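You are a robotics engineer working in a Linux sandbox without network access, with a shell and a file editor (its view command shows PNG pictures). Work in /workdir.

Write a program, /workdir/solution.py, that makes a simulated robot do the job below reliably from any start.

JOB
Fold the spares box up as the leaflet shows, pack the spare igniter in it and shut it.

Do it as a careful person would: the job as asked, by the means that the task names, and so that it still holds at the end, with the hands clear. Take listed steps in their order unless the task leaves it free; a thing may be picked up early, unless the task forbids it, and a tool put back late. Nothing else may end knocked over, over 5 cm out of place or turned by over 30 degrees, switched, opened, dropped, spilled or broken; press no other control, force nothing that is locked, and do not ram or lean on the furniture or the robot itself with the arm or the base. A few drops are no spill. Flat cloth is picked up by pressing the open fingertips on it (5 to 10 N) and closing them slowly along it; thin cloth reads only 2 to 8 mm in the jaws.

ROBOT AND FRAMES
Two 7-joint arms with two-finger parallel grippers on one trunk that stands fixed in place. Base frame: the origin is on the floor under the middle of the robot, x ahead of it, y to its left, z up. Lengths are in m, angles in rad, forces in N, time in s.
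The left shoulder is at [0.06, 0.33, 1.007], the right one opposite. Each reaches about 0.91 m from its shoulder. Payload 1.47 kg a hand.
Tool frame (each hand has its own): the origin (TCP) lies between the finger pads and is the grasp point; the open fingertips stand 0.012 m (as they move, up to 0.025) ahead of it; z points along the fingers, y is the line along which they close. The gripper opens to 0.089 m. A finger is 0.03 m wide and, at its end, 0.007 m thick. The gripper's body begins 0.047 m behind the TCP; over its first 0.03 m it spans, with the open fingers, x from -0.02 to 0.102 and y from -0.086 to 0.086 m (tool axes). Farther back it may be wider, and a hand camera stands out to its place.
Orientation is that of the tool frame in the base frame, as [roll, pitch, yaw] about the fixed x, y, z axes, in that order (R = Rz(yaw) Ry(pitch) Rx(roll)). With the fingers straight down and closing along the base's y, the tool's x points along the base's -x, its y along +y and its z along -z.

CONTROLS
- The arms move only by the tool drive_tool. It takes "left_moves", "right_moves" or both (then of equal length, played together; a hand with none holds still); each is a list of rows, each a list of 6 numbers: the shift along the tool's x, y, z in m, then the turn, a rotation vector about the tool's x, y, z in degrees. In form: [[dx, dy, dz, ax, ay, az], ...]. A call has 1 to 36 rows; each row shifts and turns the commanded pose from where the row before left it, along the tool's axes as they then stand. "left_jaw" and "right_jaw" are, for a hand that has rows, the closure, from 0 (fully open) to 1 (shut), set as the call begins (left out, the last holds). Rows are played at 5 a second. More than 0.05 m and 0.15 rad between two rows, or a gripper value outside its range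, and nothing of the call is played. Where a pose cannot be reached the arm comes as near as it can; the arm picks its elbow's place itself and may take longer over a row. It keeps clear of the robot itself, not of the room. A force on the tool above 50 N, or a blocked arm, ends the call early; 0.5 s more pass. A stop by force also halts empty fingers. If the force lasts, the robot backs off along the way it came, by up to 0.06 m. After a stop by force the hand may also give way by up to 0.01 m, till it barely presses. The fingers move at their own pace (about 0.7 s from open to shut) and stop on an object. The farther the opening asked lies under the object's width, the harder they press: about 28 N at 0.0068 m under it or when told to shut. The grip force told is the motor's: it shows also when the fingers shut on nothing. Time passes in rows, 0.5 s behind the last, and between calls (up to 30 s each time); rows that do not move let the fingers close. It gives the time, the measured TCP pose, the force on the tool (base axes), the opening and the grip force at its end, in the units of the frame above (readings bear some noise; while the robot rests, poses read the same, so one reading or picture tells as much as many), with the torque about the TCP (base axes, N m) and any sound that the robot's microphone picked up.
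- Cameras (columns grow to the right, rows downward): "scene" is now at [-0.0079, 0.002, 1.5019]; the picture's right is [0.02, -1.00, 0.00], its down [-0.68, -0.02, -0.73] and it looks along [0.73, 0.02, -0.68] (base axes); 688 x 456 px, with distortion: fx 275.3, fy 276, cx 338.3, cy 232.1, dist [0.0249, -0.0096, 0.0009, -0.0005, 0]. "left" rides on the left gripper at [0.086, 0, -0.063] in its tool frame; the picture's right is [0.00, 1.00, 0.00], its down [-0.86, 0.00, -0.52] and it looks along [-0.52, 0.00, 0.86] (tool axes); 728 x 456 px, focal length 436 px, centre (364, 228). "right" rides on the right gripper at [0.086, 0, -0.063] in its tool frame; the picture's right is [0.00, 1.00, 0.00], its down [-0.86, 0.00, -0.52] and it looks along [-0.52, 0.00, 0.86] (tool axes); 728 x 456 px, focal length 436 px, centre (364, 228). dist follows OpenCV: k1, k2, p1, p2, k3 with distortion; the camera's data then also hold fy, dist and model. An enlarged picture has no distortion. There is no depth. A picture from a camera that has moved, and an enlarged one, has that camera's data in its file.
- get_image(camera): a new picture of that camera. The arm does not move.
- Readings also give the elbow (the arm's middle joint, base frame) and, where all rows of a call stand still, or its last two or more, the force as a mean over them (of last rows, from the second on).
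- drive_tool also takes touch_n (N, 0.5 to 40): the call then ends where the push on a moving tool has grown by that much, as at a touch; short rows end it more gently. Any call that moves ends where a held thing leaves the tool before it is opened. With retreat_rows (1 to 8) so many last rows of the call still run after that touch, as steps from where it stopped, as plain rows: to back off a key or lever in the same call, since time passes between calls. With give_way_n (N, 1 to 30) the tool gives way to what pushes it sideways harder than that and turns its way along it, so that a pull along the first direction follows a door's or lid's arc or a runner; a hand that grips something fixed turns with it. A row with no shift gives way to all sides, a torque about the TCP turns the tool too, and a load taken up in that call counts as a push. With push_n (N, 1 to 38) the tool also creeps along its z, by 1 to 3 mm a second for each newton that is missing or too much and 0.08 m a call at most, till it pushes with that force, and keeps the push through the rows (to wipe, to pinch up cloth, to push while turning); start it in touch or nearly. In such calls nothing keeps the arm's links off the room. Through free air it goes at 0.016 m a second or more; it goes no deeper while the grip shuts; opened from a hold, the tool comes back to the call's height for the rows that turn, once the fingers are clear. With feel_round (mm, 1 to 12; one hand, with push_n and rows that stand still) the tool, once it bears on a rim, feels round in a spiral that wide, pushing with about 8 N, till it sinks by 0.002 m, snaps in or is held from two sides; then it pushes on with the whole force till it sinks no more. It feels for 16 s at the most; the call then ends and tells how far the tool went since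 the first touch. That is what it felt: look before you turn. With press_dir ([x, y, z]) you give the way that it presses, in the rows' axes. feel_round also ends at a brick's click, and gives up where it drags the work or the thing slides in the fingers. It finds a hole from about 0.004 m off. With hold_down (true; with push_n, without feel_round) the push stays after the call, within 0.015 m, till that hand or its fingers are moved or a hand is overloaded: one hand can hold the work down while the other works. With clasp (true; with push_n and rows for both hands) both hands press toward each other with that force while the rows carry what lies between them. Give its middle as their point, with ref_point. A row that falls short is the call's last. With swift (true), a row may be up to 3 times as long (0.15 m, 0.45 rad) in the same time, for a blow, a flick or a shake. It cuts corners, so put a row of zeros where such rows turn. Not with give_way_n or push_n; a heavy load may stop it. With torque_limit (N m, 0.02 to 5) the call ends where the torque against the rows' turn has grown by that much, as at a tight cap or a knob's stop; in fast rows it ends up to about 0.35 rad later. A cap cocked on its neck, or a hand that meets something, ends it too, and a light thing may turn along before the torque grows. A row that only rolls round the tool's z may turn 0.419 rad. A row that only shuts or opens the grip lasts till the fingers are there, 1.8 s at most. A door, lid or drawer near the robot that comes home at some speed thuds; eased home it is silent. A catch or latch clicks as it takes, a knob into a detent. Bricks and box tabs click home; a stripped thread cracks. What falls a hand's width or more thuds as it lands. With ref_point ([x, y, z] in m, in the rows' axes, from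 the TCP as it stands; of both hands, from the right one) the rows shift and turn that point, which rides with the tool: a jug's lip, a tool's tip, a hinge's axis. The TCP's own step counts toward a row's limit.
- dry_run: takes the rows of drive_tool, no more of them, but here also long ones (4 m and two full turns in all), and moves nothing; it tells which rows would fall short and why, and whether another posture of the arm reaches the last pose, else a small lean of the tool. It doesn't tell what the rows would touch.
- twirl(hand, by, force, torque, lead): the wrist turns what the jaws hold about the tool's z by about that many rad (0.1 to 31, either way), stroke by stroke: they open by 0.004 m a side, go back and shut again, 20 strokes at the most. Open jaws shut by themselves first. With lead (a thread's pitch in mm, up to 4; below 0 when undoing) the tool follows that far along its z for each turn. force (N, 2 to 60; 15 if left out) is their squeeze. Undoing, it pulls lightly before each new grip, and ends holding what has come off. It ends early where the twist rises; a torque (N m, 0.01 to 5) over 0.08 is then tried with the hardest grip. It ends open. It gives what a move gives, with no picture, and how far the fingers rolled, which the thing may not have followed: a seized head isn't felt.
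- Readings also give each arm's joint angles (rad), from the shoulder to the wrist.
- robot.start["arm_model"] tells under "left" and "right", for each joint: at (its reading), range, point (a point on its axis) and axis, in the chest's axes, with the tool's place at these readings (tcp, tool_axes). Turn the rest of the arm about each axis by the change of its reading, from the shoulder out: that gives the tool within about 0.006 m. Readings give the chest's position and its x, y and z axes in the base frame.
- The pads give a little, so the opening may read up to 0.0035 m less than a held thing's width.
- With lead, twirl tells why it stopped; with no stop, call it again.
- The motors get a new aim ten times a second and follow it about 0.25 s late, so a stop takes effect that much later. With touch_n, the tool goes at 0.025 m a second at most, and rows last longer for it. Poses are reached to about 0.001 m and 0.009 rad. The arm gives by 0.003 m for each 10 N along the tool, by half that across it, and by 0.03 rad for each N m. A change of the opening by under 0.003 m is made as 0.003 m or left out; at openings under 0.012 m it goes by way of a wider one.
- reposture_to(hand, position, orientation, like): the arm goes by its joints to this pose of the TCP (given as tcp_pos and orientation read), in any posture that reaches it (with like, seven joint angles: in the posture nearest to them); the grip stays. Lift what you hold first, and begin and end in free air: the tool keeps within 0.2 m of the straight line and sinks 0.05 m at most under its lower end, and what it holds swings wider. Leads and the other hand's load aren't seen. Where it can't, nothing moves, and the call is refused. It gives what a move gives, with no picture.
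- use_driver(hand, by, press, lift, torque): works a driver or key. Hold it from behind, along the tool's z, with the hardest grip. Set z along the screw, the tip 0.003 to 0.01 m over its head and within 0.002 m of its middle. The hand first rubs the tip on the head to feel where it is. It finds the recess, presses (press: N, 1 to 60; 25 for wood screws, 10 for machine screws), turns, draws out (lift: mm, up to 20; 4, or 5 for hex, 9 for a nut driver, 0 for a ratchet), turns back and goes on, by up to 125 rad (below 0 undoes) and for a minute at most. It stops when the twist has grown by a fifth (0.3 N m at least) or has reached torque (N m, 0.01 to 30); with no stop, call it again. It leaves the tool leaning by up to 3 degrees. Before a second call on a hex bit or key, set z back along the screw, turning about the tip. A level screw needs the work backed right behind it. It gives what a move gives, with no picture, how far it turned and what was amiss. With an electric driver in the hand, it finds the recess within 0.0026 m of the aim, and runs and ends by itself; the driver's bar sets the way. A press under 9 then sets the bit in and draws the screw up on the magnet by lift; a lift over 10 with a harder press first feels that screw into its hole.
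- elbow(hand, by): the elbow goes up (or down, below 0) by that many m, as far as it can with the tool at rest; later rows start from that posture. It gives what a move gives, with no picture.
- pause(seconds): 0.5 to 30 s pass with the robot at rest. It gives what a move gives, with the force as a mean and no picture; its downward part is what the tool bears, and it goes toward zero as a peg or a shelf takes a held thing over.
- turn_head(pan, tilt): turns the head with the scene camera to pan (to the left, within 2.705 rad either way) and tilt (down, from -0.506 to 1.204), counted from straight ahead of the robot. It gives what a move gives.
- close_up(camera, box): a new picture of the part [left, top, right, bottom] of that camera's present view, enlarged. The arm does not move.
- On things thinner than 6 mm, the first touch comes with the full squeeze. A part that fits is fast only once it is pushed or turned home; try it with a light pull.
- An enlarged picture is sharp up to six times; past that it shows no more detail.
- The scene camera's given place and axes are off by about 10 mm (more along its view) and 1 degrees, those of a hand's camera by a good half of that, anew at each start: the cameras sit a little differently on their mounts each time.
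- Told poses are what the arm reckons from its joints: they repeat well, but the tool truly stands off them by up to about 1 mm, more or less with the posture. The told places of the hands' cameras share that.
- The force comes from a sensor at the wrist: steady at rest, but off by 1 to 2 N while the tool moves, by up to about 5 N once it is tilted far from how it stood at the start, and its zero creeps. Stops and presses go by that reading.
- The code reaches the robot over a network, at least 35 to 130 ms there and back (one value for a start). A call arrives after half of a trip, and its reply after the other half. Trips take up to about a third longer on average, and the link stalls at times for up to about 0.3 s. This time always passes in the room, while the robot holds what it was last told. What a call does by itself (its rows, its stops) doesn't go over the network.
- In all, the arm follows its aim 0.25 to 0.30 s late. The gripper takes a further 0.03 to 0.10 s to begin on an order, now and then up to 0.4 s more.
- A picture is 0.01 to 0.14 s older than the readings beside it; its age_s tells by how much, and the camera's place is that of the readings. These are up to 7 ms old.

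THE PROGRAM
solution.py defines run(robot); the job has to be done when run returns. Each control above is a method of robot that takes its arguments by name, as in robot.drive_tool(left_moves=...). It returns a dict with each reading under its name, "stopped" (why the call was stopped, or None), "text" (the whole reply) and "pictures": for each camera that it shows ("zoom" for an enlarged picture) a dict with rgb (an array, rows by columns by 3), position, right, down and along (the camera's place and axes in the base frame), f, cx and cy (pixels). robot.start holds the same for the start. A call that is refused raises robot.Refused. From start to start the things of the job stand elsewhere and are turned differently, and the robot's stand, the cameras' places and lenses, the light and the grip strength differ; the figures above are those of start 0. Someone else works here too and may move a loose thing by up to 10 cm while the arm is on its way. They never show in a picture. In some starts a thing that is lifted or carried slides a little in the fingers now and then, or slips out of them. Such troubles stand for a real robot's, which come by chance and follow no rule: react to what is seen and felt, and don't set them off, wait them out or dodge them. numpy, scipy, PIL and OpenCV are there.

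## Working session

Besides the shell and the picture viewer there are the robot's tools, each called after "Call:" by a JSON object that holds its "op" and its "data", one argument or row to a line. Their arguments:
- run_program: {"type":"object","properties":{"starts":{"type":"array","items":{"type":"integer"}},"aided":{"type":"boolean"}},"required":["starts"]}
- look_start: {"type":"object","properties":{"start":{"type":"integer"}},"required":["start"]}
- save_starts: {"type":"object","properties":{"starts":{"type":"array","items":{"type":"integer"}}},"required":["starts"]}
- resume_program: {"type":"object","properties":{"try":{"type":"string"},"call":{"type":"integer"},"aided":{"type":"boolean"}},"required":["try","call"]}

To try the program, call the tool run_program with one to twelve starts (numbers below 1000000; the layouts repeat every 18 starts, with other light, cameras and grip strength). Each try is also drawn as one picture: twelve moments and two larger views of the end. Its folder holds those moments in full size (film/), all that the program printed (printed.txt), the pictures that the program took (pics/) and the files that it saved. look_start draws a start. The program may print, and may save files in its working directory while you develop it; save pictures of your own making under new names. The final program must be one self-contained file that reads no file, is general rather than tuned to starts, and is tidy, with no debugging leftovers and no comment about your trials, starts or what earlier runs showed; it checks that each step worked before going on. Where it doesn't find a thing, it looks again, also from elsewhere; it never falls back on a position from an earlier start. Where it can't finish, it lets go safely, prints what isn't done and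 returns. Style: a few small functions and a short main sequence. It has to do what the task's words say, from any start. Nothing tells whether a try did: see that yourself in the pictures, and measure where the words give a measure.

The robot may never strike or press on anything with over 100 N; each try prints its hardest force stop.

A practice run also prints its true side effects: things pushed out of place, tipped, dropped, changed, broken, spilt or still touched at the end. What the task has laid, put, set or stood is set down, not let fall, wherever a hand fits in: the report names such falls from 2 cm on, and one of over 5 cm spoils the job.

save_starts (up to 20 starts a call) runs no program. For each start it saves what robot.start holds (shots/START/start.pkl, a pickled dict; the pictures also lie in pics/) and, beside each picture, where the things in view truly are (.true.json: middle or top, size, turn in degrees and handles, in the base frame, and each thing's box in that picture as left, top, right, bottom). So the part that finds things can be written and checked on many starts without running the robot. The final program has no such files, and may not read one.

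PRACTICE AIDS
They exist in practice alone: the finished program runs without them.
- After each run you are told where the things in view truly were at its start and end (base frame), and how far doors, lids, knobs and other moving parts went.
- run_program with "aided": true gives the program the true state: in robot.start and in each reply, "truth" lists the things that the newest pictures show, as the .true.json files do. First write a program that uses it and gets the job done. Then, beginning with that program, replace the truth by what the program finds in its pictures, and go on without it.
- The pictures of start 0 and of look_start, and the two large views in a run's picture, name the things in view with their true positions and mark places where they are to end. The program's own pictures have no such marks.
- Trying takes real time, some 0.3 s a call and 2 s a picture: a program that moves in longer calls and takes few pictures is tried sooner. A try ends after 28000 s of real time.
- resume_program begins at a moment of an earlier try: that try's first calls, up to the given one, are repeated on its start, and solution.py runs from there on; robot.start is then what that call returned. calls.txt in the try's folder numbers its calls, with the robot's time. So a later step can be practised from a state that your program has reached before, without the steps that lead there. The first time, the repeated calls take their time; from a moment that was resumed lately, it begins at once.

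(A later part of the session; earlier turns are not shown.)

```bash
cd /workdir && cat dev/lib0.py dev/m0.py dev/h.py
```

```text
import numpy as np, cv2, json
from scipy.spatial.transform import Rotation as Rot
np.set_printoptions(precision=1, suppress=True, linewidth=160)
def pose(p, R):
    T=np.eye(4); T[:3,:3]=R; T[:3,3]=p; return T
def unit(v):
    v=np.asarray(v,float); return v/np.linalg.norm(v)
def axes(z, x=None, y=None):
    z=unit(z)
    if x is not None:
        y=unit(np.cross(z,x))
    else:
        y=unit(np.asarray(y,float)-z*np.dot(y,z))
    return np.c_[np.cross(y,z),y,z]
def between(A,B,s):
    rv=Rot.from_matrix(A[:3,:3].T@B[:3,:3]).as_rotvec()
    return pose(A[:3,3]+s*(B[:3,3]-A[:3,3]), A[:3,:3]@Rot.from_rotvec(s*rv).as_matrix())
def gap(A,B):
    return np.linalg.norm(A[:3,3]-B[:3,3]), Rot.from_matrix(A[:3,:3].T@B[:3,:3]).magnitude()
class Bot:
    def __init__(s, robot):
        s.r=robot; s.last=robot.start; s.cmd={h:s.at(h) for h in('left','right')}
    def at(s,h):
        return pose(s.last[h+'_tcp_pos'], Rot.from_euler('xyz',s.last[h+'_orientation']).as_matrix())
    def force(s,h): return np.array(s.last[h+'_contact_force'])
    def go(s, left=None, right=None, step=0.04, turn=0.12, jaw=None, **kw):
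        ways={h:([w] if isinstance(w,np.ndarray) and w.ndim==2 else list(w)) for h,w in(('left',left),('right',right)) if w is not None}
        n=max(len(w) for w in ways.values())
        cur={h:s.cmd[h] for h in ways}; rows={h:[] for h in ways}; ends={h:[] for h in ways}
        for i in range(n):
            tgt={h:w[min(i,len(w)-1)] for h,w in ways.items()}
            k=max(max(int(np.ceil(max(gap(cur[h],tgt[h])[0]/step,gap(cur[h],tgt[h])[1]/turn)-1e-6)) for h in ways),1)
            for h in ways:
                A=cur[h]; P=A
                for j in range(1,k+1):
                    Q=between(A,tgt[h],j/k); D=np.linalg.inv(P)@Q
                    rows[h].append([float(v) for v in np.r_[D[:3,3],Rot.from_matrix(D[:3,:3]).as_rotvec(degrees=True)]]); ends[h].append(Q); P=Q
                cur[h]=tgt[h]
        N=len(next(iter(rows.values())))
        for a in range(0,N,36):
            args={h+'_moves':rows[h][a:a+36] for h in ways}
            for h,j in (jaw or {}).items(): args[h+'_jaw']=j
            s.last=s.r.drive_tool(**args,**kw)
            for l in s.last['text'].split('\n'):
                if any(k in l for k in('short','ound','click','thud','clear of')): print('   !!',l[:200])
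            if s.last['stopped'] or 'push_n' in kw:
                for h in ways: s.cmd[h]=s.at(h)
                if s.last['stopped']: print('STOP',s.last['stopped']); break
            else:
                for h in ways: s.cmd[h]=ends[h][a:a+36][-1]
        return s.last
    def err(s,h):
        T=s.at(h); C=s.cmd[h]
        return 'd',(T[:3,3]-C[:3,3])*1000,'r',Rot.from_matrix(T[:3,:3]@C[:3,:3].T).as_rotvec(degrees=True),'F',s.force(h)
# ---- motion helpers (dev)
from numpy import tan
HALF=0.0444; OPEN_TIP=0.012; SHUT_TIP=0.025
MODEL=None
class Job:
    def __init__(s,robot):
        s.b=Bot(robot); s.r=robot; s.locate(robot.start)
    def locate(s,r=None):
        if r is None: r=s.b.last
        B=true_box(r)
        if B[0,0]<0: B[:3,0]*=-1
        s.B=B; s.F,s.L=('right','left') if B[1,1]>0 else ('left','right')
        return B
    def P(s,tip,lean=(0,0),cam=(0,1),ahead=SHUT_TIP,pad=None,half=HALF):
        R3=s.B[:3,:3]
        R=axes(R3@[-tan(rad(lean[0])),-tan(rad(lean[1])),-1],x=R3@[cam[0],cam[1],0])
        p=(s.B@np.r_[tip,1])[:3]-ahead*R[:,2]
        if pad is not None: p=p-half*R[:,1]*np.sign(R[:,1]@R3@[pad[0],pad[1],0])
        return pose(p,R)
    def tip(s,h,ahead=SHUT_TIP,pad=None,half=HALF):
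        T=s.b.at(h); p=T[:3,3]+ahead*T[:3,2]
        if pad is not None: p=p+half*T[:3,1]*np.sign(T[:3,1]@s.B[:3,:3]@[pad[0],pad[1],0])
        return (np.linalg.inv(s.B)@np.r_[p,1])[:3]
    def f(s,h): return s.B[:3,:3].T@s.b.force(h)
    def go(s,F=None,L=None,jF=None,jL=None,**kw):
        w={s.F:F,s.L:L}; jaw={h:j for h,j in((s.F,jF),(s.L,jL)) if j is not None}
        for h in jaw:
            if w[h] is None: w[h]=s.b.cmd[h]
        r=s.b.go(left=w['left'],right=w['right'],jaw=jaw,**kw)
        return r
    def sync(s):
        for h in('left','right'): s.b.cmd[h]=s.b.at(h)
    def st(s,*a): print(*a,'| fF',s.f(s.F),'fL',s.f(s.L),'|',ang(s.b.last))
    def wait(s,t): s.b.last=s.r.pause(seconds=t)
    def mark(s,name):
        s.wait(0.5); print('== MARK',name,'t',s.b.last['t'],ang(s.b.last,True))
    def turn_to(s,h,T):
        q=np.array(s.b.last[h+'_joint angles']); a=s.arm(h); A=s.b.cmd[h]
        n=int(max(gap(A,T)[0]/0.05,gap(A,T)[1]/0.2))+1; ok=True
        for k in range(1,n+1):
            q,e=a.ik(between(A,T,k/n),q,n=15)
            ok&=e<0.002 and abs(q[6])<2.9
        if ok and max(abs(q[2]),abs(q[4]))<1.4: s.b.go(**{h:T},step=0.045,turn=0.14)
        else: repost(s.b,h,T)
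    def arm(s,h): return Arm(MODEL[h],np.array(s.b.last['chest position']))
    def above(s,h,T,z):
        p=np.linalg.inv(s.B)@T[:,3]; d=np.zeros(3); d[2]=max(0,z-p[2])
        d[1]=min(0,-0.09-p[1]) if h==s.F else max(0,0.11-p[1])
        return mv(T,s.B,d)
    def leave(s,F=True,L=True,z=0.14):
        w={h:[up(s.b.cmd[h],0)]*2 for h in(s.F,s.L)}
        for h,on in((s.F,F),(s.L,L)):
            if on:
                A=s.above(h,s.b.cmd[h],z); dz=A[2,3]-s.b.cmd[h][2,3]
                w[h]=[up(between(s.b.cmd[h],A,0.3),dz*0.4),A]
        s.go(w[s.F] if F else None,w[s.L] if L else None,step=0.03)
    def hover(s,F=None,L=None,z=0.14):
        s.leave(F is not None,L is not None,z)
        for h,T in((s.F,F),(s.L,L)):
            if T is not None: s.turn_to(h,s.above(h,T,z)); s.b.cmd[h]=s.b.at(h)
    def enter(s,F=None,L=None,jF=None,jL=None,z=0.14):
        s.hover(F,L,z); w={}
        for h,T in((s.F,F),(s.L,L)):
            A=s.b.cmd[h]
            w[h]=None if T is None else [up(between(T,A,0.3),(A[2,3]-T[2,3])*0.4),T]
        s.go(w[s.F],w[s.L],jF,jL,step=0.025)
    def touch(s,h,d=0.02,N=2):
        s.b.go(**{h:up(s.b.cmd[h],-d)},touch_n=N,step=0.002); assert s.b.last['stopped']
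    def hold(s,h,N=22,bias=(0,0,0)):
        s.touch(h); want=np.array([0,0,N])-s.B[:3,:3]@bias
        for i in range(6):
            d=want-s.b.force(h)
            if np.linalg.norm(d)<0.15*N: break
            s.b.go(**{h:mv(s.b.cmd[h],np.eye(4),-d*[0.0003,0.0003,0.00045]+(i==0)*N*0.00015*s.radial(h))},step=0.003); assert not s.b.last['stopped']
        print('hold',i,s.f(h),s.tip(h)*1000)
    def bear(s,h,want,n=5,tol=2.5):
        for i in range(n):
            d=s.f(h)-want
            if np.linalg.norm(d)<tol: break
            s.b.go(**{h:mv(s.b.cmd[h],s.B,np.clip(d*0.00035,-0.005,0.005))})
    def unhold(s,h):
        s.b.go(**{h:up(s.b.at(h),0.012)},step=0.005); s.b.cmd[h]=s.b.at(h)
    def radial(s,h):
        d=s.b.cmd[h][:3,3]-[0.06,0.33 if h=='left' else -0.33,0]; d[2]=0; return -unit(d)
def repost(b,h,T):
    a=Arm(MODEL[h],np.array(b.last['chest position'])); best=None
    for j7 in(-2,0,2):
        q,e=a.ik(T,[0.6,0,0,1.8,0,1.2,j7],pull=np.array([0.6,0,0,1.8,0,1.2,0]))
        c=e*1000+np.abs(q[[2,4,6]]).sum()
        if best is None or c<best[0]: best=(c,q)
    b.last=b.r.reposture_to(hand=h,position=T[:3,3].tolist(),orientation=Rot.from_matrix(T[:3,:3]).as_euler('xyz').tolist(),like=best[1].tolist())
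    b.cmd[h]=T; print('repost',h,np.array(b.last[h+'_joint angles']))
import builtins
_log=open('log.txt','w')
def print(*a):
    builtins.print(*a,file=_log); _log.flush()
SH={'back wall':'BW','lid':'LID','right back ear':'rbe','left back ear':'lbe','right front ear':'rfe','left front ear':'lfe','right lid wing':'rw','left lid wing':'lw','right side':'RS','left side':'LS','lid flap':'flap','front wall':'FW','wall top':'WT','inner wall':'IW'}
def truth(r): return {t['name'].replace('spares box ',''):t for t in r['truth']}
PREV={}
def ang(r,full=False):
    t=truth(r); b=t.get('spares box',{})
    now={v:round(t[k]['now']) for k,v in SH.items() if k in t}; ch={v:a for v,a in now.items() if abs(a-PREV.get(v,0))>1 or full}; PREV.update(ch)
    return ' '.join(f'{v}={a}' for v,a in ch.items())+f" | {b.get('centre')} {b.get('yaw')} {b.get('tilt')}"+(' SND '+str(r.get('sound')) if 'sound' in r else '')
def true_box(r):
    t=truth(r); M={'back wall':(0,.0665),'front wall':(0,-.0665),'left side':(-.0865,0),'right side':(.0865,0),'spares box':(0,0)}
    if abs(t.get('back wall',{}).get('now',9))<3 and abs(t.get('lid',{}).get('now',9))<3: M.update({'lid':(0,.115),'lid flap':(0,.238)})
    ks=[k for k in M if k in t]
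    A=np.array([M[k] for k in ks]);B=np.array([t[k].get('pivot',t[k]['centre'])[:2] for k in ks])
    a=(A-A.mean(0))@[1,1j]; b=(B-B.mean(0))@[1,1j]; y=np.angle((b*a.conj()).sum())
    R=Rot.from_euler('z',y).as_matrix()
    return pose(np.r_[B.mean(0)-R[:2,:2]@A.mean(0),0.74],R)
TIP=0.025
def tool(B,p,z,x=None,y=None,tip=TIP):
    R=axes(z,x,y); return B@pose(np.array(p)-tip*R[:,2],R)
def tipof(b,B,h,tip=TIP):
    T=np.linalg.inv(B)@b.at(h); return (T[:3,3]+tip*T[:3,2])*1000
def up(T,d):
    T=T.copy(); T[2,3]+=d; return T
def repost(b,h,T):
    a=Arm(b.r.start['arm_model'][h],np.array(b.r.start['chest position'])); best=None
    for j7 in(-2,0,2):
      for j1 in (0.6,):
        q,e=a.ik(T,[j1,0,0,1.8,0,1.2,j7],pull=np.array([j1,0,0,1.8,0,1.2,0]))
        c=e*1000+np.abs(q[[2,4,6]]).sum()
        if best is None or c<best[0]: best=(c,q)
    b.last=b.r.reposture_to(hand=h,position=T[:3,3].tolist(),orientation=Rot.from_matrix(T[:3,:3]).as_euler('xyz').tolist(),like=best[1].tolist())
    b.cmd[h]=T; print('repost',h,best[1],b.last[h+'_joint angles'],b.err(h))
from numpy import sin,cos,radians as rad
def pd(b,h,v): return (b.cmd[h][:3,:3].T@unit(v)).tolist()
def proj(pic,p):
    d=np.array(p)-pic['position']; z=d@pic['along']
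    return np.array([pic['cx']+pic['f']*(d@pic['right'])/z, pic['cy']+pic.get('fy',pic['f'])*(d@pic['down'])/z]),z
def zoom(b,cam,p,size):
    pic=b.r.get_image(camera=cam)['pictures'][cam]
    (u,v),z=proj(pic,p); w=size/2*pic['f']/z; h=w*456/728
    H,W=pic['rgb'].shape[:2]
    r=b.r.close_up(camera=cam,box=[int(max(u-w,0)),int(max(v-h,0)),int(min(u+w,W)),int(min(v+h,H))]); return r
def campose(eye,at,upv=(0,0,1)):
    al=unit(np.array(at)-eye); ri=unit(np.cross(al,upv)); dn=np.cross(al,ri)
    C=np.c_[[0,1,0],[-0.8563,0,-0.5165],[-0.5165,0,0.8563]]
    R=Rot.from_matrix(np.c_[ri,dn,al]@C.T).as_matrix()
    return pose(np.array(eye)-R@[0.0865,0,-0.063],R)
def mv(T,B,d):
    T=T.copy(); T[:3,3]+=B[:3,:3]@np.array(d,float); return T
def press(b,h,N):
    b.go(**{h:up(b.cmd[h],-0.04)},touch_n=3,step=0.004)
    assert b.last['stopped']
    for i in range(4):
        f=b.force(h)[2]
        if f>0.85*N: break
        b.go(**{h:up(b.cmd[h],-(N-f)*0.00025)},step=0.002); assert not b.last['stopped']
        print('press',b.force(h),b.err(h)[1])
def press(b,h,N,bias=(0,0,0),tol=0.12):
    b.go(**{h:up(b.cmd[h],-0.04)},touch_n=3,step=0.004)
    assert b.last['stopped']
    want=np.array([0,0,N])-np.array(bias)
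    for i in range(6):
        d=want-b.force(h)
        if np.linalg.norm(d)<tol*N: break
        b.go(**{h:mv(b.cmd[h],np.eye(4),-d*[0.0003,0.0003,0.0004])},step=0.003); assert not b.last['stopped']
        print('press',b.force(h),b.err(h)[1])
```

```bash
cd /workdir && cat dev/s1.py dev/s2.py dev/s3.py
```

```text
def drag(j,x,y):
    B0=j.B.copy(); yaw=np.arctan2(B0[1,0],B0[0,0])
    def poses(z): return j.P([0,-0.09,z],(0,-12),(0,-1)),j.P([0,0.18,z],(0,12),(0,1))
    j.enter(*poses(0.015),1,1,z=0.06)
    j.touch(j.F); j.touch(j.L); zs=[j.tip(h)[2] for h in(j.F,j.L)]
    def pressed(d): return poses(zs[0]-d)[0],poses(zs[1]-d)[1]
    j.go(*pressed(0.004),step=0.002); way=[]
    for u in np.linspace(0,1.2,13)[1:]:
        j.B=pose(B0[:3,3]*(1-u)+u*np.array([x,y,B0[2,3]]),Rot.from_euler('z',-yaw*u).as_matrix()@B0[:3,:3]); way.append(pressed(0.004))
    j.go([w[0] for w in way],[w[1] for w in way],step=0.008,turn=0.05)
    j.go(*pressed(-0.02),step=0.005); j.locate(); j.sync()
def feel_edge(j,h,n,N,floor):
    "push the pad toward the hinge until it bears with N"
    n3=np.r_[n,0]
    for i in range(12):
        f=j.f(h)
        if f@n3>N: return
        j.go(**{'F' if h==j.F else 'L':mv(j.b.cmd[h],j.B,-n3*np.clip((N+1.5-f@n3)*0.0005,0.0008,0.002)+[0,0,floor*np.clip((f[2]-3)*0.00025,-0.0007,0.0007)])})
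    print('NO EDGE')
def pry(j,h,n,r,top,extra=0.003):
    C=j.b.cmd[h]; n3=np.r_[n,0]; way=[]
    for a in rad(np.linspace(0,top,9)[1:]):
        way.append(mv(C,j.B,-n3*(r*(1-cos(a))+min(r*a/0.012,1)*extra)+[0,0,r*sin(a)+0.002]))
    j.b.go(**{h:way},step=0.002)
def side(j,s):
    Y=-0.014; n=(s,0)
    def pad(p,ly=0): return j.P(p,(6*s,ly),(0,-1),OPEN_TIP,n)
    H=j.P([-0.02*s,0.016,0.02],(0,27),(0,1)); F=pad([s*0.145,Y,0.012])
    j.enter(F,H,0,1)
    floor=bool(j.go(up(F,-0.016),touch_n=2,step=0.002)['stopped']); z0=j.tip(j.F,OPEN_TIP,n)[2]; print('z0',z0)
    j.hold(j.L,24,(2*s,0,0))
    j.go(pad([s*0.138,Y,z0-0.0005]),step=0.003)
    feel_edge(j,j.F,n,10 if floor else 6,floor)
    c=j.tip(j.F,OPEN_TIP,n); h0=j.tip(j.L); j.st('contact',c*1000)
    if floor:
        pry(j,j.F,n,0.048,40); j.st('pried',j.tip(j.F,OPEN_TIP,n)*1000)
        j.go([mv(j.b.cmd[j.F],j.B,[s*0.03,0,-0.012]),pad([s*0.14,Y,0.003])],step=0.006); j.st('rest')
    hx=s*c[0]-0.048+s*(j.tip(j.L)-h0)[0]; print('hinge',hx)
    def arc(a):
        A=rad(a); r=np.interp(a,[80,95],[0.048,0.039]); e=np.interp(a,[45,80],[0.0045,0.001]); u=np.interp(a,[50,100],[0,1])
        x=hx+0.0015*sin(A)+r*cos(A)-e; z=0.0015+r*sin(A)-0.0015*cos(A)-np.interp(a,[0,40,80,95],[0.006,0.009,0.009,0])
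        return pad([s*x,Y-0.015*u,z],-14*u)
    for grp in([10,20,30][0:] if floor else [0,10,20,30],[40,50,60],[70,80,95],[110,125,135],[141]):
        j.go([arc(a) for a in grp],step=0.003); j.st(grp[-1])
    for i in range(6):
        if np.linalg.norm(j.f(j.F))>8: break
        j.go(arc(143+2*i)); j.st(143+2*i)
    j.wait(12); j.st('held')
    j.go([arc(a) for a in(135,120,105,90)]+[mv(arc(90),j.B,[s*0.02,0,0.0]),mv(arc(90),j.B,[s*0.02,0,0.03])],step=0.01); j.st('released')
    j.unhold(j.L); j.locate(); j.sync()
def ear(j,s,e):
    "e=-1 front, +1 back"
    push,keep=('F','L') if e<0 else ('L','F'); hp,hk=getattr(j,push),getattr(j,keep)
    def arc(a,out=0,z=0.024):
        A=rad(a); d=np.array([-s*sin(A),e*cos(A)]); n=np.array([s*cos(A),e*sin(A)])
        w=max(0.015*abs(n[1])+0.006*abs(n[0]),0.008*abs(n[1])+0.013*abs(n[0]))
        return j.P(np.r_[np.array([s*0.0885,e*0.063])+0.037*d+(0.0015+w+out)*n,z],(0,15*e),(0,e))
    K=j.P([s*0.0878,-e*0.018,0.016],(5*s,-20*e),(0,-e))
    j.enter(**{keep:up(K,0.05),push:arc(-20,0.008,0.07),'j'+keep:0.65,'j'+push:1})
    j.go(**{keep:K,push:arc(-20,0.008)},step=0.02)
    j.go(**{'j'+keep:1}); j.st('pinched',j.b.last[hk+'_opening'])
    for grp in([0,20,40],[60,80,100],[120,135,148]):
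        j.go(**{push:[arc(a) for a in grp]},step=0.008); j.st('ear',s,grp[-1])
        assert np.linalg.norm(j.f(hp))<8
    j.wait(12)
    j.go(**{push:[arc(a) for a in(130,110,90)]+[arc(75,0.008),arc(75,0.008,0.07)]},step=0.012)
    j.go(**{'j'+keep:0.65}); j.go(**{keep:up(K,0.05)},step=0.02); j.st('free')
    j.locate(); j.sync()
def front_up(j):
    n=(0,-1)
    def pad(p): return j.P(p,(0,-6),(1,0),OPEN_TIP,n)
    H=j.P([0,0.026,0.02],(0,38),(1,0)); F=pad([0,-0.18,0.012])
    j.enter(F,H,0,1)
    j.go(up(F,-0.016),touch_n=2,step=0.002); z0=j.tip(j.F,OPEN_TIP,n)[2]; print('z0',z0)
    j.hold(j.L,22,(0,-2,0))
    j.go(pad([0,-0.171,z0-0.0005]),step=0.003)
    feel_edge(j,j.F,n,8,True)
    c=j.tip(j.F,OPEN_TIP,n); h0=j.tip(j.L); j.st('contact',c*1000)
    pry(j,j.F,n,0.055,55,0.005); j.st('pried',j.tip(j.F,OPEN_TIP,n)*1000)
    j.go([mv(j.b.cmd[j.F],j.B,[0,-0.042,-0.015]),pad([0,-0.176,0.003])],step=0.006); j.st('rest')
    hy=c[1]+0.101+(j.tip(j.L)-h0)[1]; print('hinge',hy)
    def arc(a):
        A=rad(a); r=0.101; e=np.interp(a,[0,30,60],[0.004,0.007,0.007])
        return pad([0,hy-0.0015*sin(A)-r*cos(A)+e,0.0015+r*sin(A)-np.interp(a,[0,20,60],[0.008,0.012,0.02])])
    for grp in([6,13,20],[30,40],[50,60],[70,80]):
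        j.go([arc(a) for a in grp],step=0.004); j.st(grp[-1])
    j.go([arc(a) for a in(60,45)]+[pad([0,-0.19,0.06])],step=0.015); j.st('rest')
    return hy
def jaw_for(w): return float(np.clip(1-w/0.094,0,1))
def tip_at(w): return np.interp(w,[0,0.03,0.05,0.07,0.089],[0.025,0.025,0.023,0.019,0.012])
def roll_over(j,hy):
    def inner(y,z,w,l): return j.P([0.03,y,z],(0,-l),(1,0),tip_at(w),(0,1),w/2)
    w=0.05
    j.go(inner(-0.19,0.1,w,15),step=0.03); j.go(jF=jaw_for(w)); print('opening',j.b.last[j.F+'_opening'])
    j.go(inner(-0.185,0.045,w,15),step=0.02)
    way=[inner(hy-0.085*cos(a)-0.012,0.085*sin(a),w,15) for a in rad([35,50,65,80,90])]
    j.go(way,step=0.008); j.st('up')
    for grp in([75,60],[45,30],[15,0]):
        j.go([inner(hy+0.005+0.038*cos(rad(a))-0.012*sin(rad(a)),0.0515+0.038*sin(rad(a)),w,15) for a in grp],step=0.006); j.st('over',grp[-1])
    def st(w): j.st(w,j.b.last[j.F+'_opening'],j.b.last[j.F+'_grasp_force'],j.tip(j.F)*1000)
    j.go([inner(hy+0.043,0.035,w,8),inner(hy+0.043,0.026,w,0)],step=0.006); st('down')
    w=0.036
    j.go(inner(hy+0.034,0.018,w,0),step=0.006); j.go(jF=jaw_for(w+0.0015)); st('closer')
    j.go(inner(hy+0.032,0.0055,w,0),step=0.004); st('low')
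    j.go(jF=jaw_for(0.028)); j.go(inner(hy+0.024,0.0055,0.027,0),step=0.004); st('low2')
    j.mark('presqueeze')
    j.go(jF=1); j.go(jF=1); st('squeezed'); j.bear(j.L,[0,0,22]); j.bear(j.F,[0,0,0]); st('null')
    for want in([0,6,0],[0,12,0],[0,12,-4],[0,12,-4],[0,15,-6],[0,15,-6]):
        if j.b.last[j.F+'_opening']<0.0095: break
        j.bear(j.F,want,2); st('pull %s'%want)
    j.bear(j.F,[0,0,0]); st('null')
    print(j.b.last['text'][-200:])
    j.go(jF=0.65); j.st('opened')
    j.go(up(j.b.at(j.F),0.07),step=0.02); j.unhold(j.L); j.st('free'); j.locate(); j.sync()
def seat(j):
    T=j.P([0,-0.0635,0.065],(0,0),(1,0)); j.enter(F=T,jF=1); j.touch(j.F); j.st('touch',j.tip(j.F)*1000)
    for N in(8,16,24): j.bear(j.F,[0,0,N],3); j.st('seat',j.tip(j.F)*1000)
    j.wait(12); j.unhold(j.F); j.st('seated'); j.locate()
def tuck(j,o,n,cam,H,top,w=0.0887,late=(0,0),l0=6):
    "fold a lid panel (hinge point o, outward n) with the L hand"
    o=np.array(o,float); n=np.array(n,float); R=0.041; h=j.L
    def pad(d,z,u=0): return j.P(np.r_[o+n*d,z],n*l0+np.array(late)*u,cam,tip_at(w),n,w/2)
    def tip(): p=j.tip(h,tip_at(w),n,w/2); return np.array([(p[:2]-o)@n,p[2]])
    P=pad(R+0.011,0.012)
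    j.enter(H,P,1,jaw_for(w) if w<0.08 else 0)
    floor=bool(j.go(L=up(P,-0.016),touch_n=2,step=0.002)['stopped']); z0=tip()[1]; print('z0',z0)
    j.hold(j.F,22,np.r_[2*n,0])
    j.go(L=pad(R+0.004,z0-0.0005),step=0.003)
    feel_edge(j,h,n,10,floor)
    c=tip(); h0=j.tip(j.F); j.st('contact',c*1000)
    pry(j,h,n,R,42); j.st('pried',tip()*1000)
    j.go(L=[mv(j.b.cmd[h],j.B,np.r_[0.03*n,-0.012]),pad(R+0.006,0.003)],step=0.006); j.st('rest')
    hx=c[0]-R+(j.tip(j.F)-h0)[:2]@n; print('hinge',hx)
    def arc(a):
        A=rad(a); r=np.interp(a,[80,95],[R,R-0.009]); e=np.interp(a,[45,80],[0.0045,0.001]); u=np.interp(a,[50,110],[0,1])
        return pad(hx+0.0015*sin(A)+r*cos(A)-e,0.0015+r*sin(A)-0.0015*cos(A)-np.interp(a,[0,40,80,95],[0.005,0.009,0.009,0]),u)
    for grp in([10,20,30,40,50,60],[70,80,95,110,125],[140,150,top]):
        j.go(L=[arc(a) for a in grp],step=0.003); j.st(grp[-1])
    j.wait(12); j.st('held')
    j.go(L=[arc(a) for a in(150,135,120,105,90)]+[mv(arc(90),j.B,np.r_[0.015*n,0]),mv(arc(90),j.B,np.r_[0.015*n,0.04])],step=0.01); j.st('released')
    j.unhold(j.F); j.locate(); j.sync()
def lid_parts(j,flap=168,wing=160):
    tuck(j,(0.02,0.238),(0,1),(1,0),j.P([-0.02,0.158,0.02],(0,-27),(0,-1)),flap,0.04,(0,17),9); j.mark('flap')
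    for s in(-1,1):
        tuck(j,(s*0.082,0.19),(s,0),(0,1),j.P([-0.015*s,0.155,0.02],(0,-27),(0,-1)),wing,late=(0,14)); j.mark('wing')
```

```bash
cd /workdir && cat dev/s5.py dev/s6.py dev/e3.py dev/kin.py dev/top.py dev/mont.py dev/mk.sh dev/clear.py; cut -c1-600 dev/model.py
```

```text
def about_x(y,z,a): return pose([0,y,z],Rot.from_euler('x',a,degrees=True).as_matrix())@pose([0,-y,-z],np.eye(3))
def Q(j,M,tip,upv,cam,ahead=SHUT_TIP):
    A=j.B@M; R=axes(-A[:3,:3]@unit(upv),x=A[:3,:3]@np.array(cam,float))
    return pose((A@np.r_[tip,1])[:3]-ahead*R[:,2],R)
def lidf(e,l=0): return about_x(0.0665,0.0015,e)@about_x(0.115,0.0015,l)
def back_up(j):
    def G(a,z=0.02): return Q(j,about_x(0.0665,0.0015,-a),[0,-0.0635,z],(0,0,1),(1,0,0))
    j.leave(L=False); j.turn_to(j.F,j.P([0,-0.3,0.12],(0,-20),(1,0)))
    j.enter(L=G(0,0.07),jL=0.6); j.go(L=G(0),step=0.02); j.go(jL=1); j.go(jL=1); j.st('pinch',j.b.last[j.L+'_opening'])
    for grp in([10,20,30],[40,50,60],[70,80,86]):
        j.go(L=[G(a) for a in grp],step=0.02,turn=0.1); j.st('tip',grp[-1])
    j.wait(10)
    j.go(L=[G(a) for a in range(80,-1,-10)],step=0.03,turn=0.1); j.st('back')
    j.go(jL=0.6); j.go(L=G(0,0.07),step=0.02); j.st('free'); j.locate(); j.sync()
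def grip(j,e,a,back=0): return Q(j,lidf(e)@about_x(0.238,0.0015,a),[0,0.247+back,0.0015],(0,1,0),(1,0,0))
def take_flap(j,e=55):
    assert truth(j.b.last)['back wall']['now']>35
    j.go(L=[up(j.b.cmd[j.L],0.15),up(grip(j,50,0,0.07),0.05),grip(j,50,0,0.06)],jL=0,step=0.04); j.go(L=grip(j,50,0),step=0.02); j.st('around')
    j.go(jL=1); j.go(jL=1); j.st('pinched',j.b.last[j.L+'_opening'])
    assert j.b.last[j.L+'_opening']>0.001
    j.go(L=grip(j,e,0),step=0.01); j.st('set')
def wing(j,s,top,e=55,l=15):
    t=np.array([sin(rad(l)),cos(rad(l))]); m=np.array([-t[1],t[0]])
    def fin(C): p=C-0.015*m; return Q(j,lidf(e),[s*(0.082+p[0]),0.188,0.0015+p[1]],(s*t[0],0.1,t[1]),(1,0,0))
    def arc(b,out=0):
        B=rad(b); u=np.array([cos(B),sin(B)]); k=np.interp(b,[60,80],[0,1])
        C1=0.041*u-0.013*t+(np.interp(b,[0,8,40,70],[0.002,0.004,0.003,0])-out)*m; C2=0.03*u+(0.0015+out)*np.array([u[1],-u[0]])
        return fin(C1*(1-k)+C2*k)
    A=fin(np.array([0.055,0.05]))
    j.turn_to(j.F,A); j.go(F=[fin(np.array([0.052,0])),arc(0,0.012)],step=0.015); j.st('beside')
    for grp in([0,4,8,15],[25,35,45,60],[70,80,95,110,125],[140,150,160]):
        g=[b for b in grp if b<top]+[top]*(grp[-1]>=top)
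        j.go(F=[arc(b) for b in g],step=0.003); j.st('wing',g[-1])
        if g[-1]==top: break
    j.wait(12); j.st('held')
    j.go(F=[arc(b) for b in range(top-15,int(0.6*top)-15,-15)]+[fin(np.array([0.045,0.06]))],step=0.01); j.st('released')
def fold_flap(j,top,e=55):
    for grp in([20,40],[60,80],[top]):
        j.go(L=[grip(j,e,a) for a in grp],step=0.01,turn=0.08); j.st('flap',grp[-1])
    j.wait(12); a=0.6*top
    j.go(L=grip(j,52,a),step=0.01,turn=0.1); j.go(jL=0.5); j.go(L=grip(j,52,a,0.05),step=0.02); j.st('free')
def pack(j):
    j.wait(0.5); t=truth(j.r.get_image(camera='scene'))['spare igniter']
    a=rad(t['yaw']); x=np.array([cos(a),sin(a),0]); x*=np.sign(x[0]); h='right'
    R=axes([0,0,-1],x=x); G=pose(np.r_[t['centre'][:2],0.74+0.008+0.023],R)
    j.go(L=up(j.b.cmd[j.L],0.08),step=0.03); j.turn_to(j.L,j.P([0,0.3,0.24],(0,10),(1,0)))
    j.turn_to(h,up(G,0.1)); j.b.go(right=G,jaw={h:0.15},step=0.025); f0=j.b.force(h)
    j.b.go(right=G,jaw={h:1}); j.b.go(right=G); j.b.go(right=up(G,0.09),step=0.02); j.wait(1)
    print('weight',j.b.force(h)-f0,j.b.last[h+'_opening'])
    D=j.P([0,0.0,0.003+0.008+0.0],(0,0),(1,0),0.023)
    j.b.go(right=[up(D,0.09),up(D,0.008)],step=0.025); j.b.go(right=up(D,-0.003),touch_n=2,step=0.002)
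    j.b.go(right=j.b.cmd[h],jaw={h:0.35}); j.b.go(right=up(D,0.1),step=0.02); j.st('packed',truth(j.b.last).get('spare igniter',{}).get('centre')); j.locate(); j.sync()
def lid_pt(bw,lid,r,out):
    A=rad(bw); D=rad(bw+lid)
    return np.array([0,0.0665+0.0485*cos(A)+r*cos(D)+out*sin(D),0.0015+0.0485*sin(A)+r*sin(D)-out*cos(D)])
def flap_tip(phi,a,d=0.041):
    return np.array([0,0.0665-0.123*cos(rad(phi))-d*cos(rad(a-phi)),0.05+0.123*sin(rad(phi))-d*sin(rad(a-phi))])
def shut(j):
    def front(bw,lid,r,l,out=0): return j.P(lid_pt(bw,lid,r,0.0015+out+0.0035*abs(sin(rad(180-bw-lid-l)))),(0,l),(1,0),OPEN_TIP,(0,-1),HALF+0.0035)
    def bite(phi):
        l=phi+np.degrees(np.arcsin((0.013*cos(rad(phi))+0.002)/0.092))
        return j.P([0,0.0688,0.037],(0,l),(1,0),OPEN_TIP,(0,1))
    def corner(y,z,l): return j.P([0,y-0.015*cos(rad(l)),z-0.015*sin(rad(l))],(0,-l),(0,-1))
    S=corner(-0.069,0.035,35)
    j.turn_to(j.F,mv(S,j.B,[0,-0.03,0.08])); j.go(F=[mv(S,j.B,[0,-0.02,0]),S],jF=1,step=0.02)
    A=front(38,0,0.112,50,0.01); j.turn_to(j.L,mv(A,j.B,[0,0.05,0.03])); j.go(L=A,jL=0,step=0.02); j.st('behind')
    for grp in([(50,0,.112,50),(60,1,.111,50),(70,2,.11,50)],[(80,3,.108,50),(90,5,.105,50)],[(90,15,.098,51),(90,25,.092,52)],[(90,35,.086,52)]):
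        j.go(L=[front(*g) for g in grp],step=0.008); j.st(grp[-1])
    for grp in([45],[40,35],[30,24]):
        j.go(L=[bite(p) for p in grp],step=0.005,turn=0.05); j.st('phi',grp[-1])
    def push(a,phi=25,out=0,d=0.025):
        p=flap_tip(phi,a,d); A=rad(a-phi); return corner(p[1]-(0.0015+out)*sin(A)+0.004,p[2]+(0.0015+out)*cos(A),15)
    j.go(F=[mv(S,j.B,[0,-0.04,0]),mv(push(55,out=0.012),j.B,[0,-0.03,0]),push(55,out=0.012)],step=0.015)
    for grp in([55,65,75],[85,97]):
        j.go(F=[push(a) for a in grp],step=0.003); j.st('flap',grp[-1],j.tip(j.F)*1000)
    for p in(22,19,16):
        j.go(F=push(97,p),L=bite(p-1),step=0.003,turn=0.03); j.st('phi',p)
    zoom(j.b,'scene',j.B[:3,3]+[0,0,0.03],0.3)
    j.go(F=mv(j.b.cmd[j.F],j.B,[0,-0.06,0.03]),step=0.015); j.st('F away')
    for p in(11,7,3,0,-2,-4):
        j.go(L=bite(p),step=0.003,turn=0.03); j.st('phi',p)
    j.wait(12); j.st('held')
    for d in(0.004,0.006,0.02):
        j.go(L=mv(j.b.cmd[j.L],j.B,[0,0.3*d,d]),step=0.003); j.st('lift',d)
    j.go(L=up(j.b.cmd[j.L],0.08),step=0.02); j.st('free')
def run(robot):
    j=Job(robot)
    shut(j); j.mark('shut')
    zoom(j.b,'scene',j.B[:3,3]+[0,0,0.03],0.3)
    j.wait(25); j.mark('later')
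class Arm:
    def __init__(s, model, chest):
        s.at=np.array(model['at']); s.rng=np.array(model['range']); s.pt=np.array(model['point'])+chest; s.ax=np.array([unit(a) for a in model['axis']])
        s.T0=pose(np.array(model['tcp'])+chest, Rot.from_matrix(np.array(model['tool_axes']).T).as_matrix())
    def fk(s,q):
        T=np.eye(4); P=[];A=[]
        for i in range(7):
            P.append(T[:3,:3]@s.pt[i]+T[:3,3]); A.append(T[:3,:3]@s.ax[i])
            R=cv2.Rodrigues(s.ax[i]*(q[i]-s.at[i]))[0]; T=T@pose(s.pt[i]-R@s.pt[i],R)
        return T@s.T0,np.array(P),np.array(A)
    def ik(s,T,q,pull=None,n=60):
        q=np.array(q,float)
        for _ in range(n):
            F,P,A=s.fk(q)
            e=np.r_[T[:3,3]-F[:3,3],0.3*cv2.Rodrigues(T[:3,:3]@F[:3,:3].T)[0].ravel()]
            J=np.r_[np.cross(A,F[:3,3]-P).T,0.3*A.T]
            Ji=J.T@np.linalg.inv(J@J.T+1e-4*np.eye(6)); dq=Ji@e
            if pull is not None: dq+=(np.eye(7)-Ji@J)@(0.3*(pull-q))
            dq*=min(1,0.4/max(np.abs(dq).max(),1e-9))
            q=np.clip(q+dq,s.rng[:,0]+0.03,s.rng[:,1]-0.03)
            if np.abs(dq).max()<1e-4: break
        return q,np.linalg.norm(e)
import pickle,numpy as np,cv2
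def rect(p,x0,x1,y0,y1,s,z=0.74):
    xs=np.arange(x1,x0,-s); ys=np.arange(y1,y0,-s); X,Y=np.meshgrid(xs,ys,indexing='ij')
    d=np.stack([X,Y,np.full_like(X,z)],-1)-p['position']; w=d@np.array(p['along']); a=d@np.array(p['right'])/w; b=d@np.array(p['down'])/w
    k=p.get('dist',[0]*5); r=a*a+b*b; f=1+k[0]*r+k[1]*r*r+k[4]*r**3
    u=a*f+2*k[2]*a*b+k[3]*(r+2*a*a); v=b*f+k[2]*(r+2*b*b)+2*k[3]*a*b
    return cv2.remap(p['rgb'],(p['cx']+p['f']*u).astype('f4'),(p['cy']+p.get('fy',p['f'])*v).astype('f4'),cv2.INTER_LINEAR)
if __name__=='__main__':
    ims=[]
    for s in range(18):
        p=pickle.load(open(f'shots/{s}/start.pkl','rb'))['pictures']['scene']
        im=rect(p,0.2,1.0,-0.6,0.7,0.004).copy()
        for x in np.arange(0.2,1.0,0.1): cv2.line(im,(0,int((1-x)/0.004)),(400,int((1-x)/0.004)),(255,255,0) if abs(x-0.5)<0.01 else (90,90,90),1)
        cv2.line(im,(175,0),(175,300),(255,255,0),1); cv2.putText(im,str(s),(3,15),0,0.5,(255,0,0),2); ims.append(im)
    print({k:v for k,v in p.items() if k!='rgb'})
    ims+= [ims[0]*0]*2
    cv2.imwrite('pics/t.png',np.vstack([np.hstack(ims[i:i+4]) for i in range(0,20,4)])[...,::-1])
import sys,glob
from PIL import Image,ImageDraw
# usage: mont.py run pattern [cols] [scale] [first] [last]
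d=sorted(glob.glob('/workdir/runs/*'))[-1] if sys.argv[1]=='-' else glob.glob(f'/workdir/runs/{sys.argv[1]}*')[0]
fs=sorted(f for p in sys.argv[2].split(',') for f in glob.glob(f'{d}/{p}') if '/000_' not in f)
cols=int(sys.argv[3]) if len(sys.argv)>3 else 2
sc=float(sys.argv[4]) if len(sys.argv)>4 else 1
if len(sys.argv)>5: fs=fs[int(sys.argv[5]):int(sys.argv[6]) if len(sys.argv)>6 else None]
ims=[Image.open(f).convert('RGB') for f in fs]
w=int(max(i.size[0] for i in ims)*sc);h=int(max(i.size[1] for i in ims)*sc)
o=Image.new('RGB',(w*cols,h*((len(ims)+cols-1)//cols)))
for k,(i,f) in enumerate(zip(ims,fs)):
    i=i.resize((int(i.size[0]*sc),int(i.size[1]*sc)),Image.LANCZOS); ImageDraw.Draw(i).text((3,3),f.split('/')[-1],fill=(255,255,0))
    o.paste(i,((k%cols)*w,(k//cols)*h))
o.save('/workdir/pics/t.png'); print(len(fs),o.size)
#!/bin/bash
cd /workdir; cat dev/lib0.py dev/kin.py dev/h.py dev/clear.py dev/m0.py dev/model.py "$@" > solution.py; python3 -m py_compile solution.py
def hand_boxes(jaw):
    h=0.0444*(1-jaw); t=0.012+0.013*min(1,jaw*2); w=0.052+0.034*(1-jaw)
    return [(-.015,.015,h,h+.013,-.02,t-.007),(-.015,.015,-h-.013,-h,-.02,t-.007),(-.015,.015,h,h+.006,0,t),(-.015,.015,-h-.006,-h,0,t),(-.013,.013,-w,w,-.09,-.036),(-.028,.028,-.052,.052,-.1,-.047),(-.036,.036,-.052,.052,-.155,-.1),(-.057,-.033,-.02,.02,-.12,-.083),(.073,.108,-.014,.014,-.1,-.066),(.033,.08,-.006,.006,-.13,-.09),(-.045,.045,-.045,.045,-.23,-.155),(-.07,.07,-.07,.07,-.32,-.23)]
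def box_pts(bx):
    return np.concatenate([np.stack(np.meshgrid(*[np.linspace(b[2*i],b[2*i+1],max(2,int((b[2*i+1]-b[2*i])/0.02)+1)) for i in range(3)]),-1).reshape(-1,3) for b in bx])
def clear(TA,ja,TB,jb):
    best=(9,0)
    for T1,j1,T2,j2 in((TA,ja,TB,jb),(TB,jb,TA,ja)):
        D=np.linalg.inv(T2)@T1; p=box_pts(hand_boxes(j1))@D[:3,:3].T+D[:3,3]
        for k,b in enumerate(hand_boxes(j2)):
            b=np.array(b); e=np.maximum(b[0::2]-p,p-b[1::2]); d=np.linalg.norm(np.maximum(e,0),axis=1)+np.minimum(e.max(1),0)
            best=min(best,(d.min(),k))
    return best
_go=Bot.go
def go_checked(s,left=None,right=None,jaw=None,**kw):
    s.jaw=getattr(s,'jaw',{h:float(np.clip(1-s.last[h+'_opening']/0.0887,0,1)) for h in('left','right')}); s.jaw.update(jaw or {})
    W={h:[s.cmd[h]]+([] if w is None else [w] if isinstance(w,np.ndarray) and w.ndim==2 else list(w)) for h,w in(('left',left),('right',right))}
    n=max(len(w) for w in W.values()); worst=(9,0)
    if np.linalg.norm(s.cmd['left'][:3,3]-s.cmd['right'][:3,3])<0.8:
      for i in range(1,n):
        for u in(0.5,1):
            T={h:between(w[min(i-1,len(w)-1)],w[min(i,len(w)-1)],u) for h,w in W.items()}
            if np.linalg.norm(T['left'][:3,3]-T['right'][:3,3])<0.3: worst=min(worst,clear(T['left'],s.jaw['left'],T['right'],s.jaw['right'])+(i,))
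    if worst[0]<0.004: print('   CLEAR %.0f mm part %d way %d'%(worst[0]*1000,worst[1],worst[2]))
    assert worst[0]>-0.006,'hands would meet'
    return _go(s,left,right,jaw=jaw,**kw)
Bot.go=go_checked
MODEL={'left': {'at': [1.83504, -0.57788, -1.3275, 2.05862, -0.58451, 1.29085, -2.40821], 'range': [[-3.05433, 3.05433], [-2.02458, 2.05949], [-3.05433, 3.05433], [-0.05236, 3.15905], [-3.05433, 3.05433], [-1.65806, 3.10669], [-3.05433, 3.05433]], 'point': [[0.06, 0.33, 0.0], [0.06, 0.33, 0.0], [0.1018, 0.4845, 0.2454], [0.1482, 0.461, 0.2523], [0.4347, 0.2605, 0.2198], [0.4347, 0.2605, 0.2198], [0.4912, 0.2096, 0.1228]], 'axis': [[0.0, 0.0, -1.0], [0.9653, -0.2612, 0.0], [-0.1427, -0.5273, -0.8376], [0.4449, 0.7218, -0.5302], [-0.7141, 0.6432, 0.2764], [0.6693, 0.743, 0.0002], [-0.0001, -0.00
```

```bash
cd /workdir && ls runs | tail -5; ls runs/017_start8 runs/017_start8/pics | head -40; cat shots/0/pics/*scene*.true.json | head -c 3000; echo; ls shots/0/pics; cat dev/t1.py dev/t2.py dev/t3.py dev/e1.py dev/e2.py
```

```text
033_start8
034_start8
035_start8
036_start8
037_start8
runs/017_start8:
calls.txt
film
film.png
log.txt
pics
printed.txt
solution.py
views.pkl

runs/017_start8/pics:
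000_left.json
000_left.png
000_right.json
000_right.png
000_scene.json
000_scene.png
005_left.json
005_left.png
008_left.json
008_left.png
012_left.json
012_left.png
015_left.json
015_left.png
019_left.json
019_left.png
022_left.json
022_left.png
{"time_s": 0.0, "things": [{"name": "spares box", "centre": [0.573, 0.169, 0.741], "size": [0.173, 0.133, 0.003], "yaw": 28.0, "tilt": 0, "foot_top_z": [0.74, 0.743], "box": [273, 261, 328, 314]}, {"name": "spare igniter", "centre": [0.673, -0.118, 0.756], "size": [0.132, 0.044, 0.033], "yaw": 15.0, "tilt": 0, "foot_top_z": [0.74, 0.773], "box": [371, 248, 393, 279]}, {"name": "spares box inside", "top": [0.573, 0.17, 0.743], "size": [0.146, 0.096], "yaw": 28.0}, {"name": "spares box lid flap", "centre": [0.454, 0.397, 0.741], "handles": [[0.449, 0.408, 0.741]], "moves": "turns", "axis": [0.89, 0.46, 0.0], "pivot": [0.464, 0.379, 0.741], "now": 0.0, "shut_open": [90.0, 0.0], "box": [209, 295, 230, 338]}]}
000_left.json
000_left.png
000_left.true.json
000_right.json
000_right.png
000_right.true.json
000_scene.json
000_scene.png
000_scene.true.json
exec(open('dev/lib0.py').read()); exec(open('dev/kin.py').read())
import pickle
for s in range(18):
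    st=pickle.load(open(f'shots/{s}/start.pkl','rb'))
    print(s,st['left_tcp_pos'],st['left_joint angles'],st['right_tcp_pos'],st['right_joint angles'],st['chest position'],st['head pan, tilt'])
st=pickle.load(open(f'shots/0/start.pkl','rb'))
for h in('left','right'):
    a=Arm(st['arm_model'][h],np.array(st['chest position']))
    T,P,A=a.fk(np.zeros(7)); print(T,P,A,sep='\n')
import pickle,numpy as np,cv2
B,views=pickle.load(open('runs/017_start8/views.pkl','rb'))
print(B)
print({k:v for k,v in views[0][0].items() if k!='rgb'})
s=0.0004
Xs=np.arange(-0.15,0.15,s); Ys=np.arange(0.29,-0.19,-s)
X,Y=np.meshgrid(Xs,Ys)
P=np.stack([X,Y,np.full_like(X,0.003),np.ones_like(X)],-1)@B.T
ims=[]
for p,T in [views[i] for i in (1,5)]:
    d=P[...,:3]-p['position']; w=d@np.array(p['along'])
    u=p['cx']+p['f']*(d@np.array(p['right']))/w; v=p['cy']+p['f']*(d@np.array(p['down']))/w
    im=cv2.remap(p['rgb'],u.astype('f4'),v.astype('f4'),cv2.INTER_CUBIC)
    for x in np.arange(-0.14,0.15,0.02):
        cv2.putText(im,'%d'%round(x*1000),(int((x+0.15)/s)-10,12),0,0.35,(255,255,0),1)
        for y in np.arange(-0.18,0.29,0.02):
            cv2.circle(im,(int(round((x+0.15)/s)),int(round((0.29-y)/s))),1,(255,255,0),-1)
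    for y in np.arange(-0.18,0.29,0.02): cv2.putText(im,'%d'%round(y*1000),(0,int((0.29-y)/s)),0,0.35,(255,255,0),1)
    ims.append(im)
cv2.imwrite('pics/t.png',np.hstack(ims)[...,::-1])
import pickle,numpy as np,cv2,glob
views=pickle.load(open(sorted(glob.glob('runs/*'))[-1]+'/views.pkl','rb'))
s=0.0007; ims=[]
for k,(p,T) in enumerate(views):
    A,Z=np.meshgrid(np.arange(-0.12,0.13,s),np.arange(-0.40,0.04,s)); O=np.zeros_like(A)
    P=np.stack([A,O,Z,O+1] if k==0 else [O,A,Z,O+1],-1)@T.T
    d=P[...,:3]-p['position']; w=d@np.array(p['along'])
    u=p['cx']+p['f']*(d@np.array(p['right']))/w; v=p['cy']+p['f']*(d@np.array(p['down']))/w
    im=cv2.remap(p['rgb'],u.astype('f4'),v.astype('f4'),cv2.INTER_CUBIC); im=(255*(im/255)**0.6).astype('u1')
    for x in np.arange(-0.12,0.13,0.02):
        cv2.putText(im,'%d'%round(x*100),(int((x+0.12)/s)-8,12),0,0.35,(255,0,0),1)
        for y in np.arange(-0.4,0.04,0.02): cv2.circle(im,(int(round((x+0.12)/s)),int(round((y+0.4)/s))),1,(255,0,0),-1)
    for y in np.arange(-0.4,0.04,0.02): cv2.putText(im,'%d'%round(y*100),(0,int((y+0.4)/s)),0,0.35,(255,0,0),1)
    ims.append(im)
cv2.imwrite('pics/t.png',np.hstack(ims)[...,::-1])
HALF=0.0444
def fing(B,p,lean,n=(1,0,0),half=HALF,tip=0.012):
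    n=np.array(n,float); z=n*sin(lean)+[0,0,-cos(lean)]; m=n*cos(lean)+[0,0,sin(lean)]
    return tool(B,np.array(p)+half*m,z,x=[0,-1,0],tip=tip)
def padof(b,B,h):
    T=np.linalg.inv(B)@b.at(h); y=T[:3,1]*np.sign(T[0,1]); return (T[:3,3]+0.012*T[:3,2]-HALF*y)*1000

def mv(T,B,d):
    T=T.copy(); T[:3,3]+=B[:3,:3]@d; return T

def run(robot):
    b=Bot(robot); B=true_box(robot.start); Y=-0.035; print(B)
    def arc(a,r=0.038): a=rad(a); return [-0.0865-r*cos(a)-0.0015*sin(a),Y,0.0015+r*sin(a)-0.0015*cos(a)]
    def cf(p,l=45): return fing(B,p,rad(l),half=-0.006,tip=0.025)
    def st(w):
        F=-B[:3,:3].T@b.force('right'); a=rad(truth(b.last)['left side']['now'])
        print(w,'Ft %.1f Fr %.1f'%(F[0]*sin(a)+F[2]*cos(a),F[0]*cos(a)-F[2]*sin(a)),ang(b.last))
    b.go(right=cf([-0.17,Y,0.05]))
    b.go(right=cf([-0.17,Y,0.05]),jaw={'right':1}); b.go(right=cf([-0.16,Y,0.010])); b.go(right=cf([-0.135,Y,0.010]))
    def P(a): return cf(arc(a),np.interp(a,[0,80,120],[45,45,30]))
    b.go(right=[P(a) for a in (15,25,35,45,55)],step=0.01); st(55)
    prev=[55]
    def to(a):
        b.go(right=[P(x) for x in np.linspace(prev[0],a,int(abs(a-prev[0])/10)+2)[1:]],step=0.02); prev[0]=a; st(a)
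    to(137); to(62)
    to(137)
    for i in range(3): b.last=robot.pause(seconds=10); st('hold 10')
    to(62)
    to(137)
    for i in range(3): b.last=robot.pause(seconds=30); st('hold 30')
    to(62)
    for i in range(5): to(137); to(62)
    b.last=robot.pause(seconds=30); st('free 30')
def run(robot):
    import pickle
    b=Bot(robot); B=true_box(robot.start); out=[]
    b.go(right=up(mv(b.cmd['right'],np.eye(4),[-0.05,-0.25,0]),0.05))
    for k,(X,Y,h,xd) in enumerate([(0,0.05,0.36,(1,0,0)),(0,0.15,0.24,(0,1,0)),(0,-0.06,0.24,(0,1,0)),(0,0.05,0.24,(0,1,0)),(0,0.15,0.24,(0,-1,0)),(0,-0.05,0.24,(0,-1,0))]):
        at=(B@[X,Y,0,1])[:3]; xd=B[:3,:3]@xd
        T=campose(at+[0,0,h]+0.25*h*xd,at,xd)
        try: repost(b,'left',T)
        except robot.Refused as e: print('refused',k); continue
        b.go(left=T,jaw={'left':0})
        r=robot.get_image(camera='left'); out.append((r['pictures']['left'],b.at('left')))
    pickle.dump((B,out),open('views.pkl','wb'))
```

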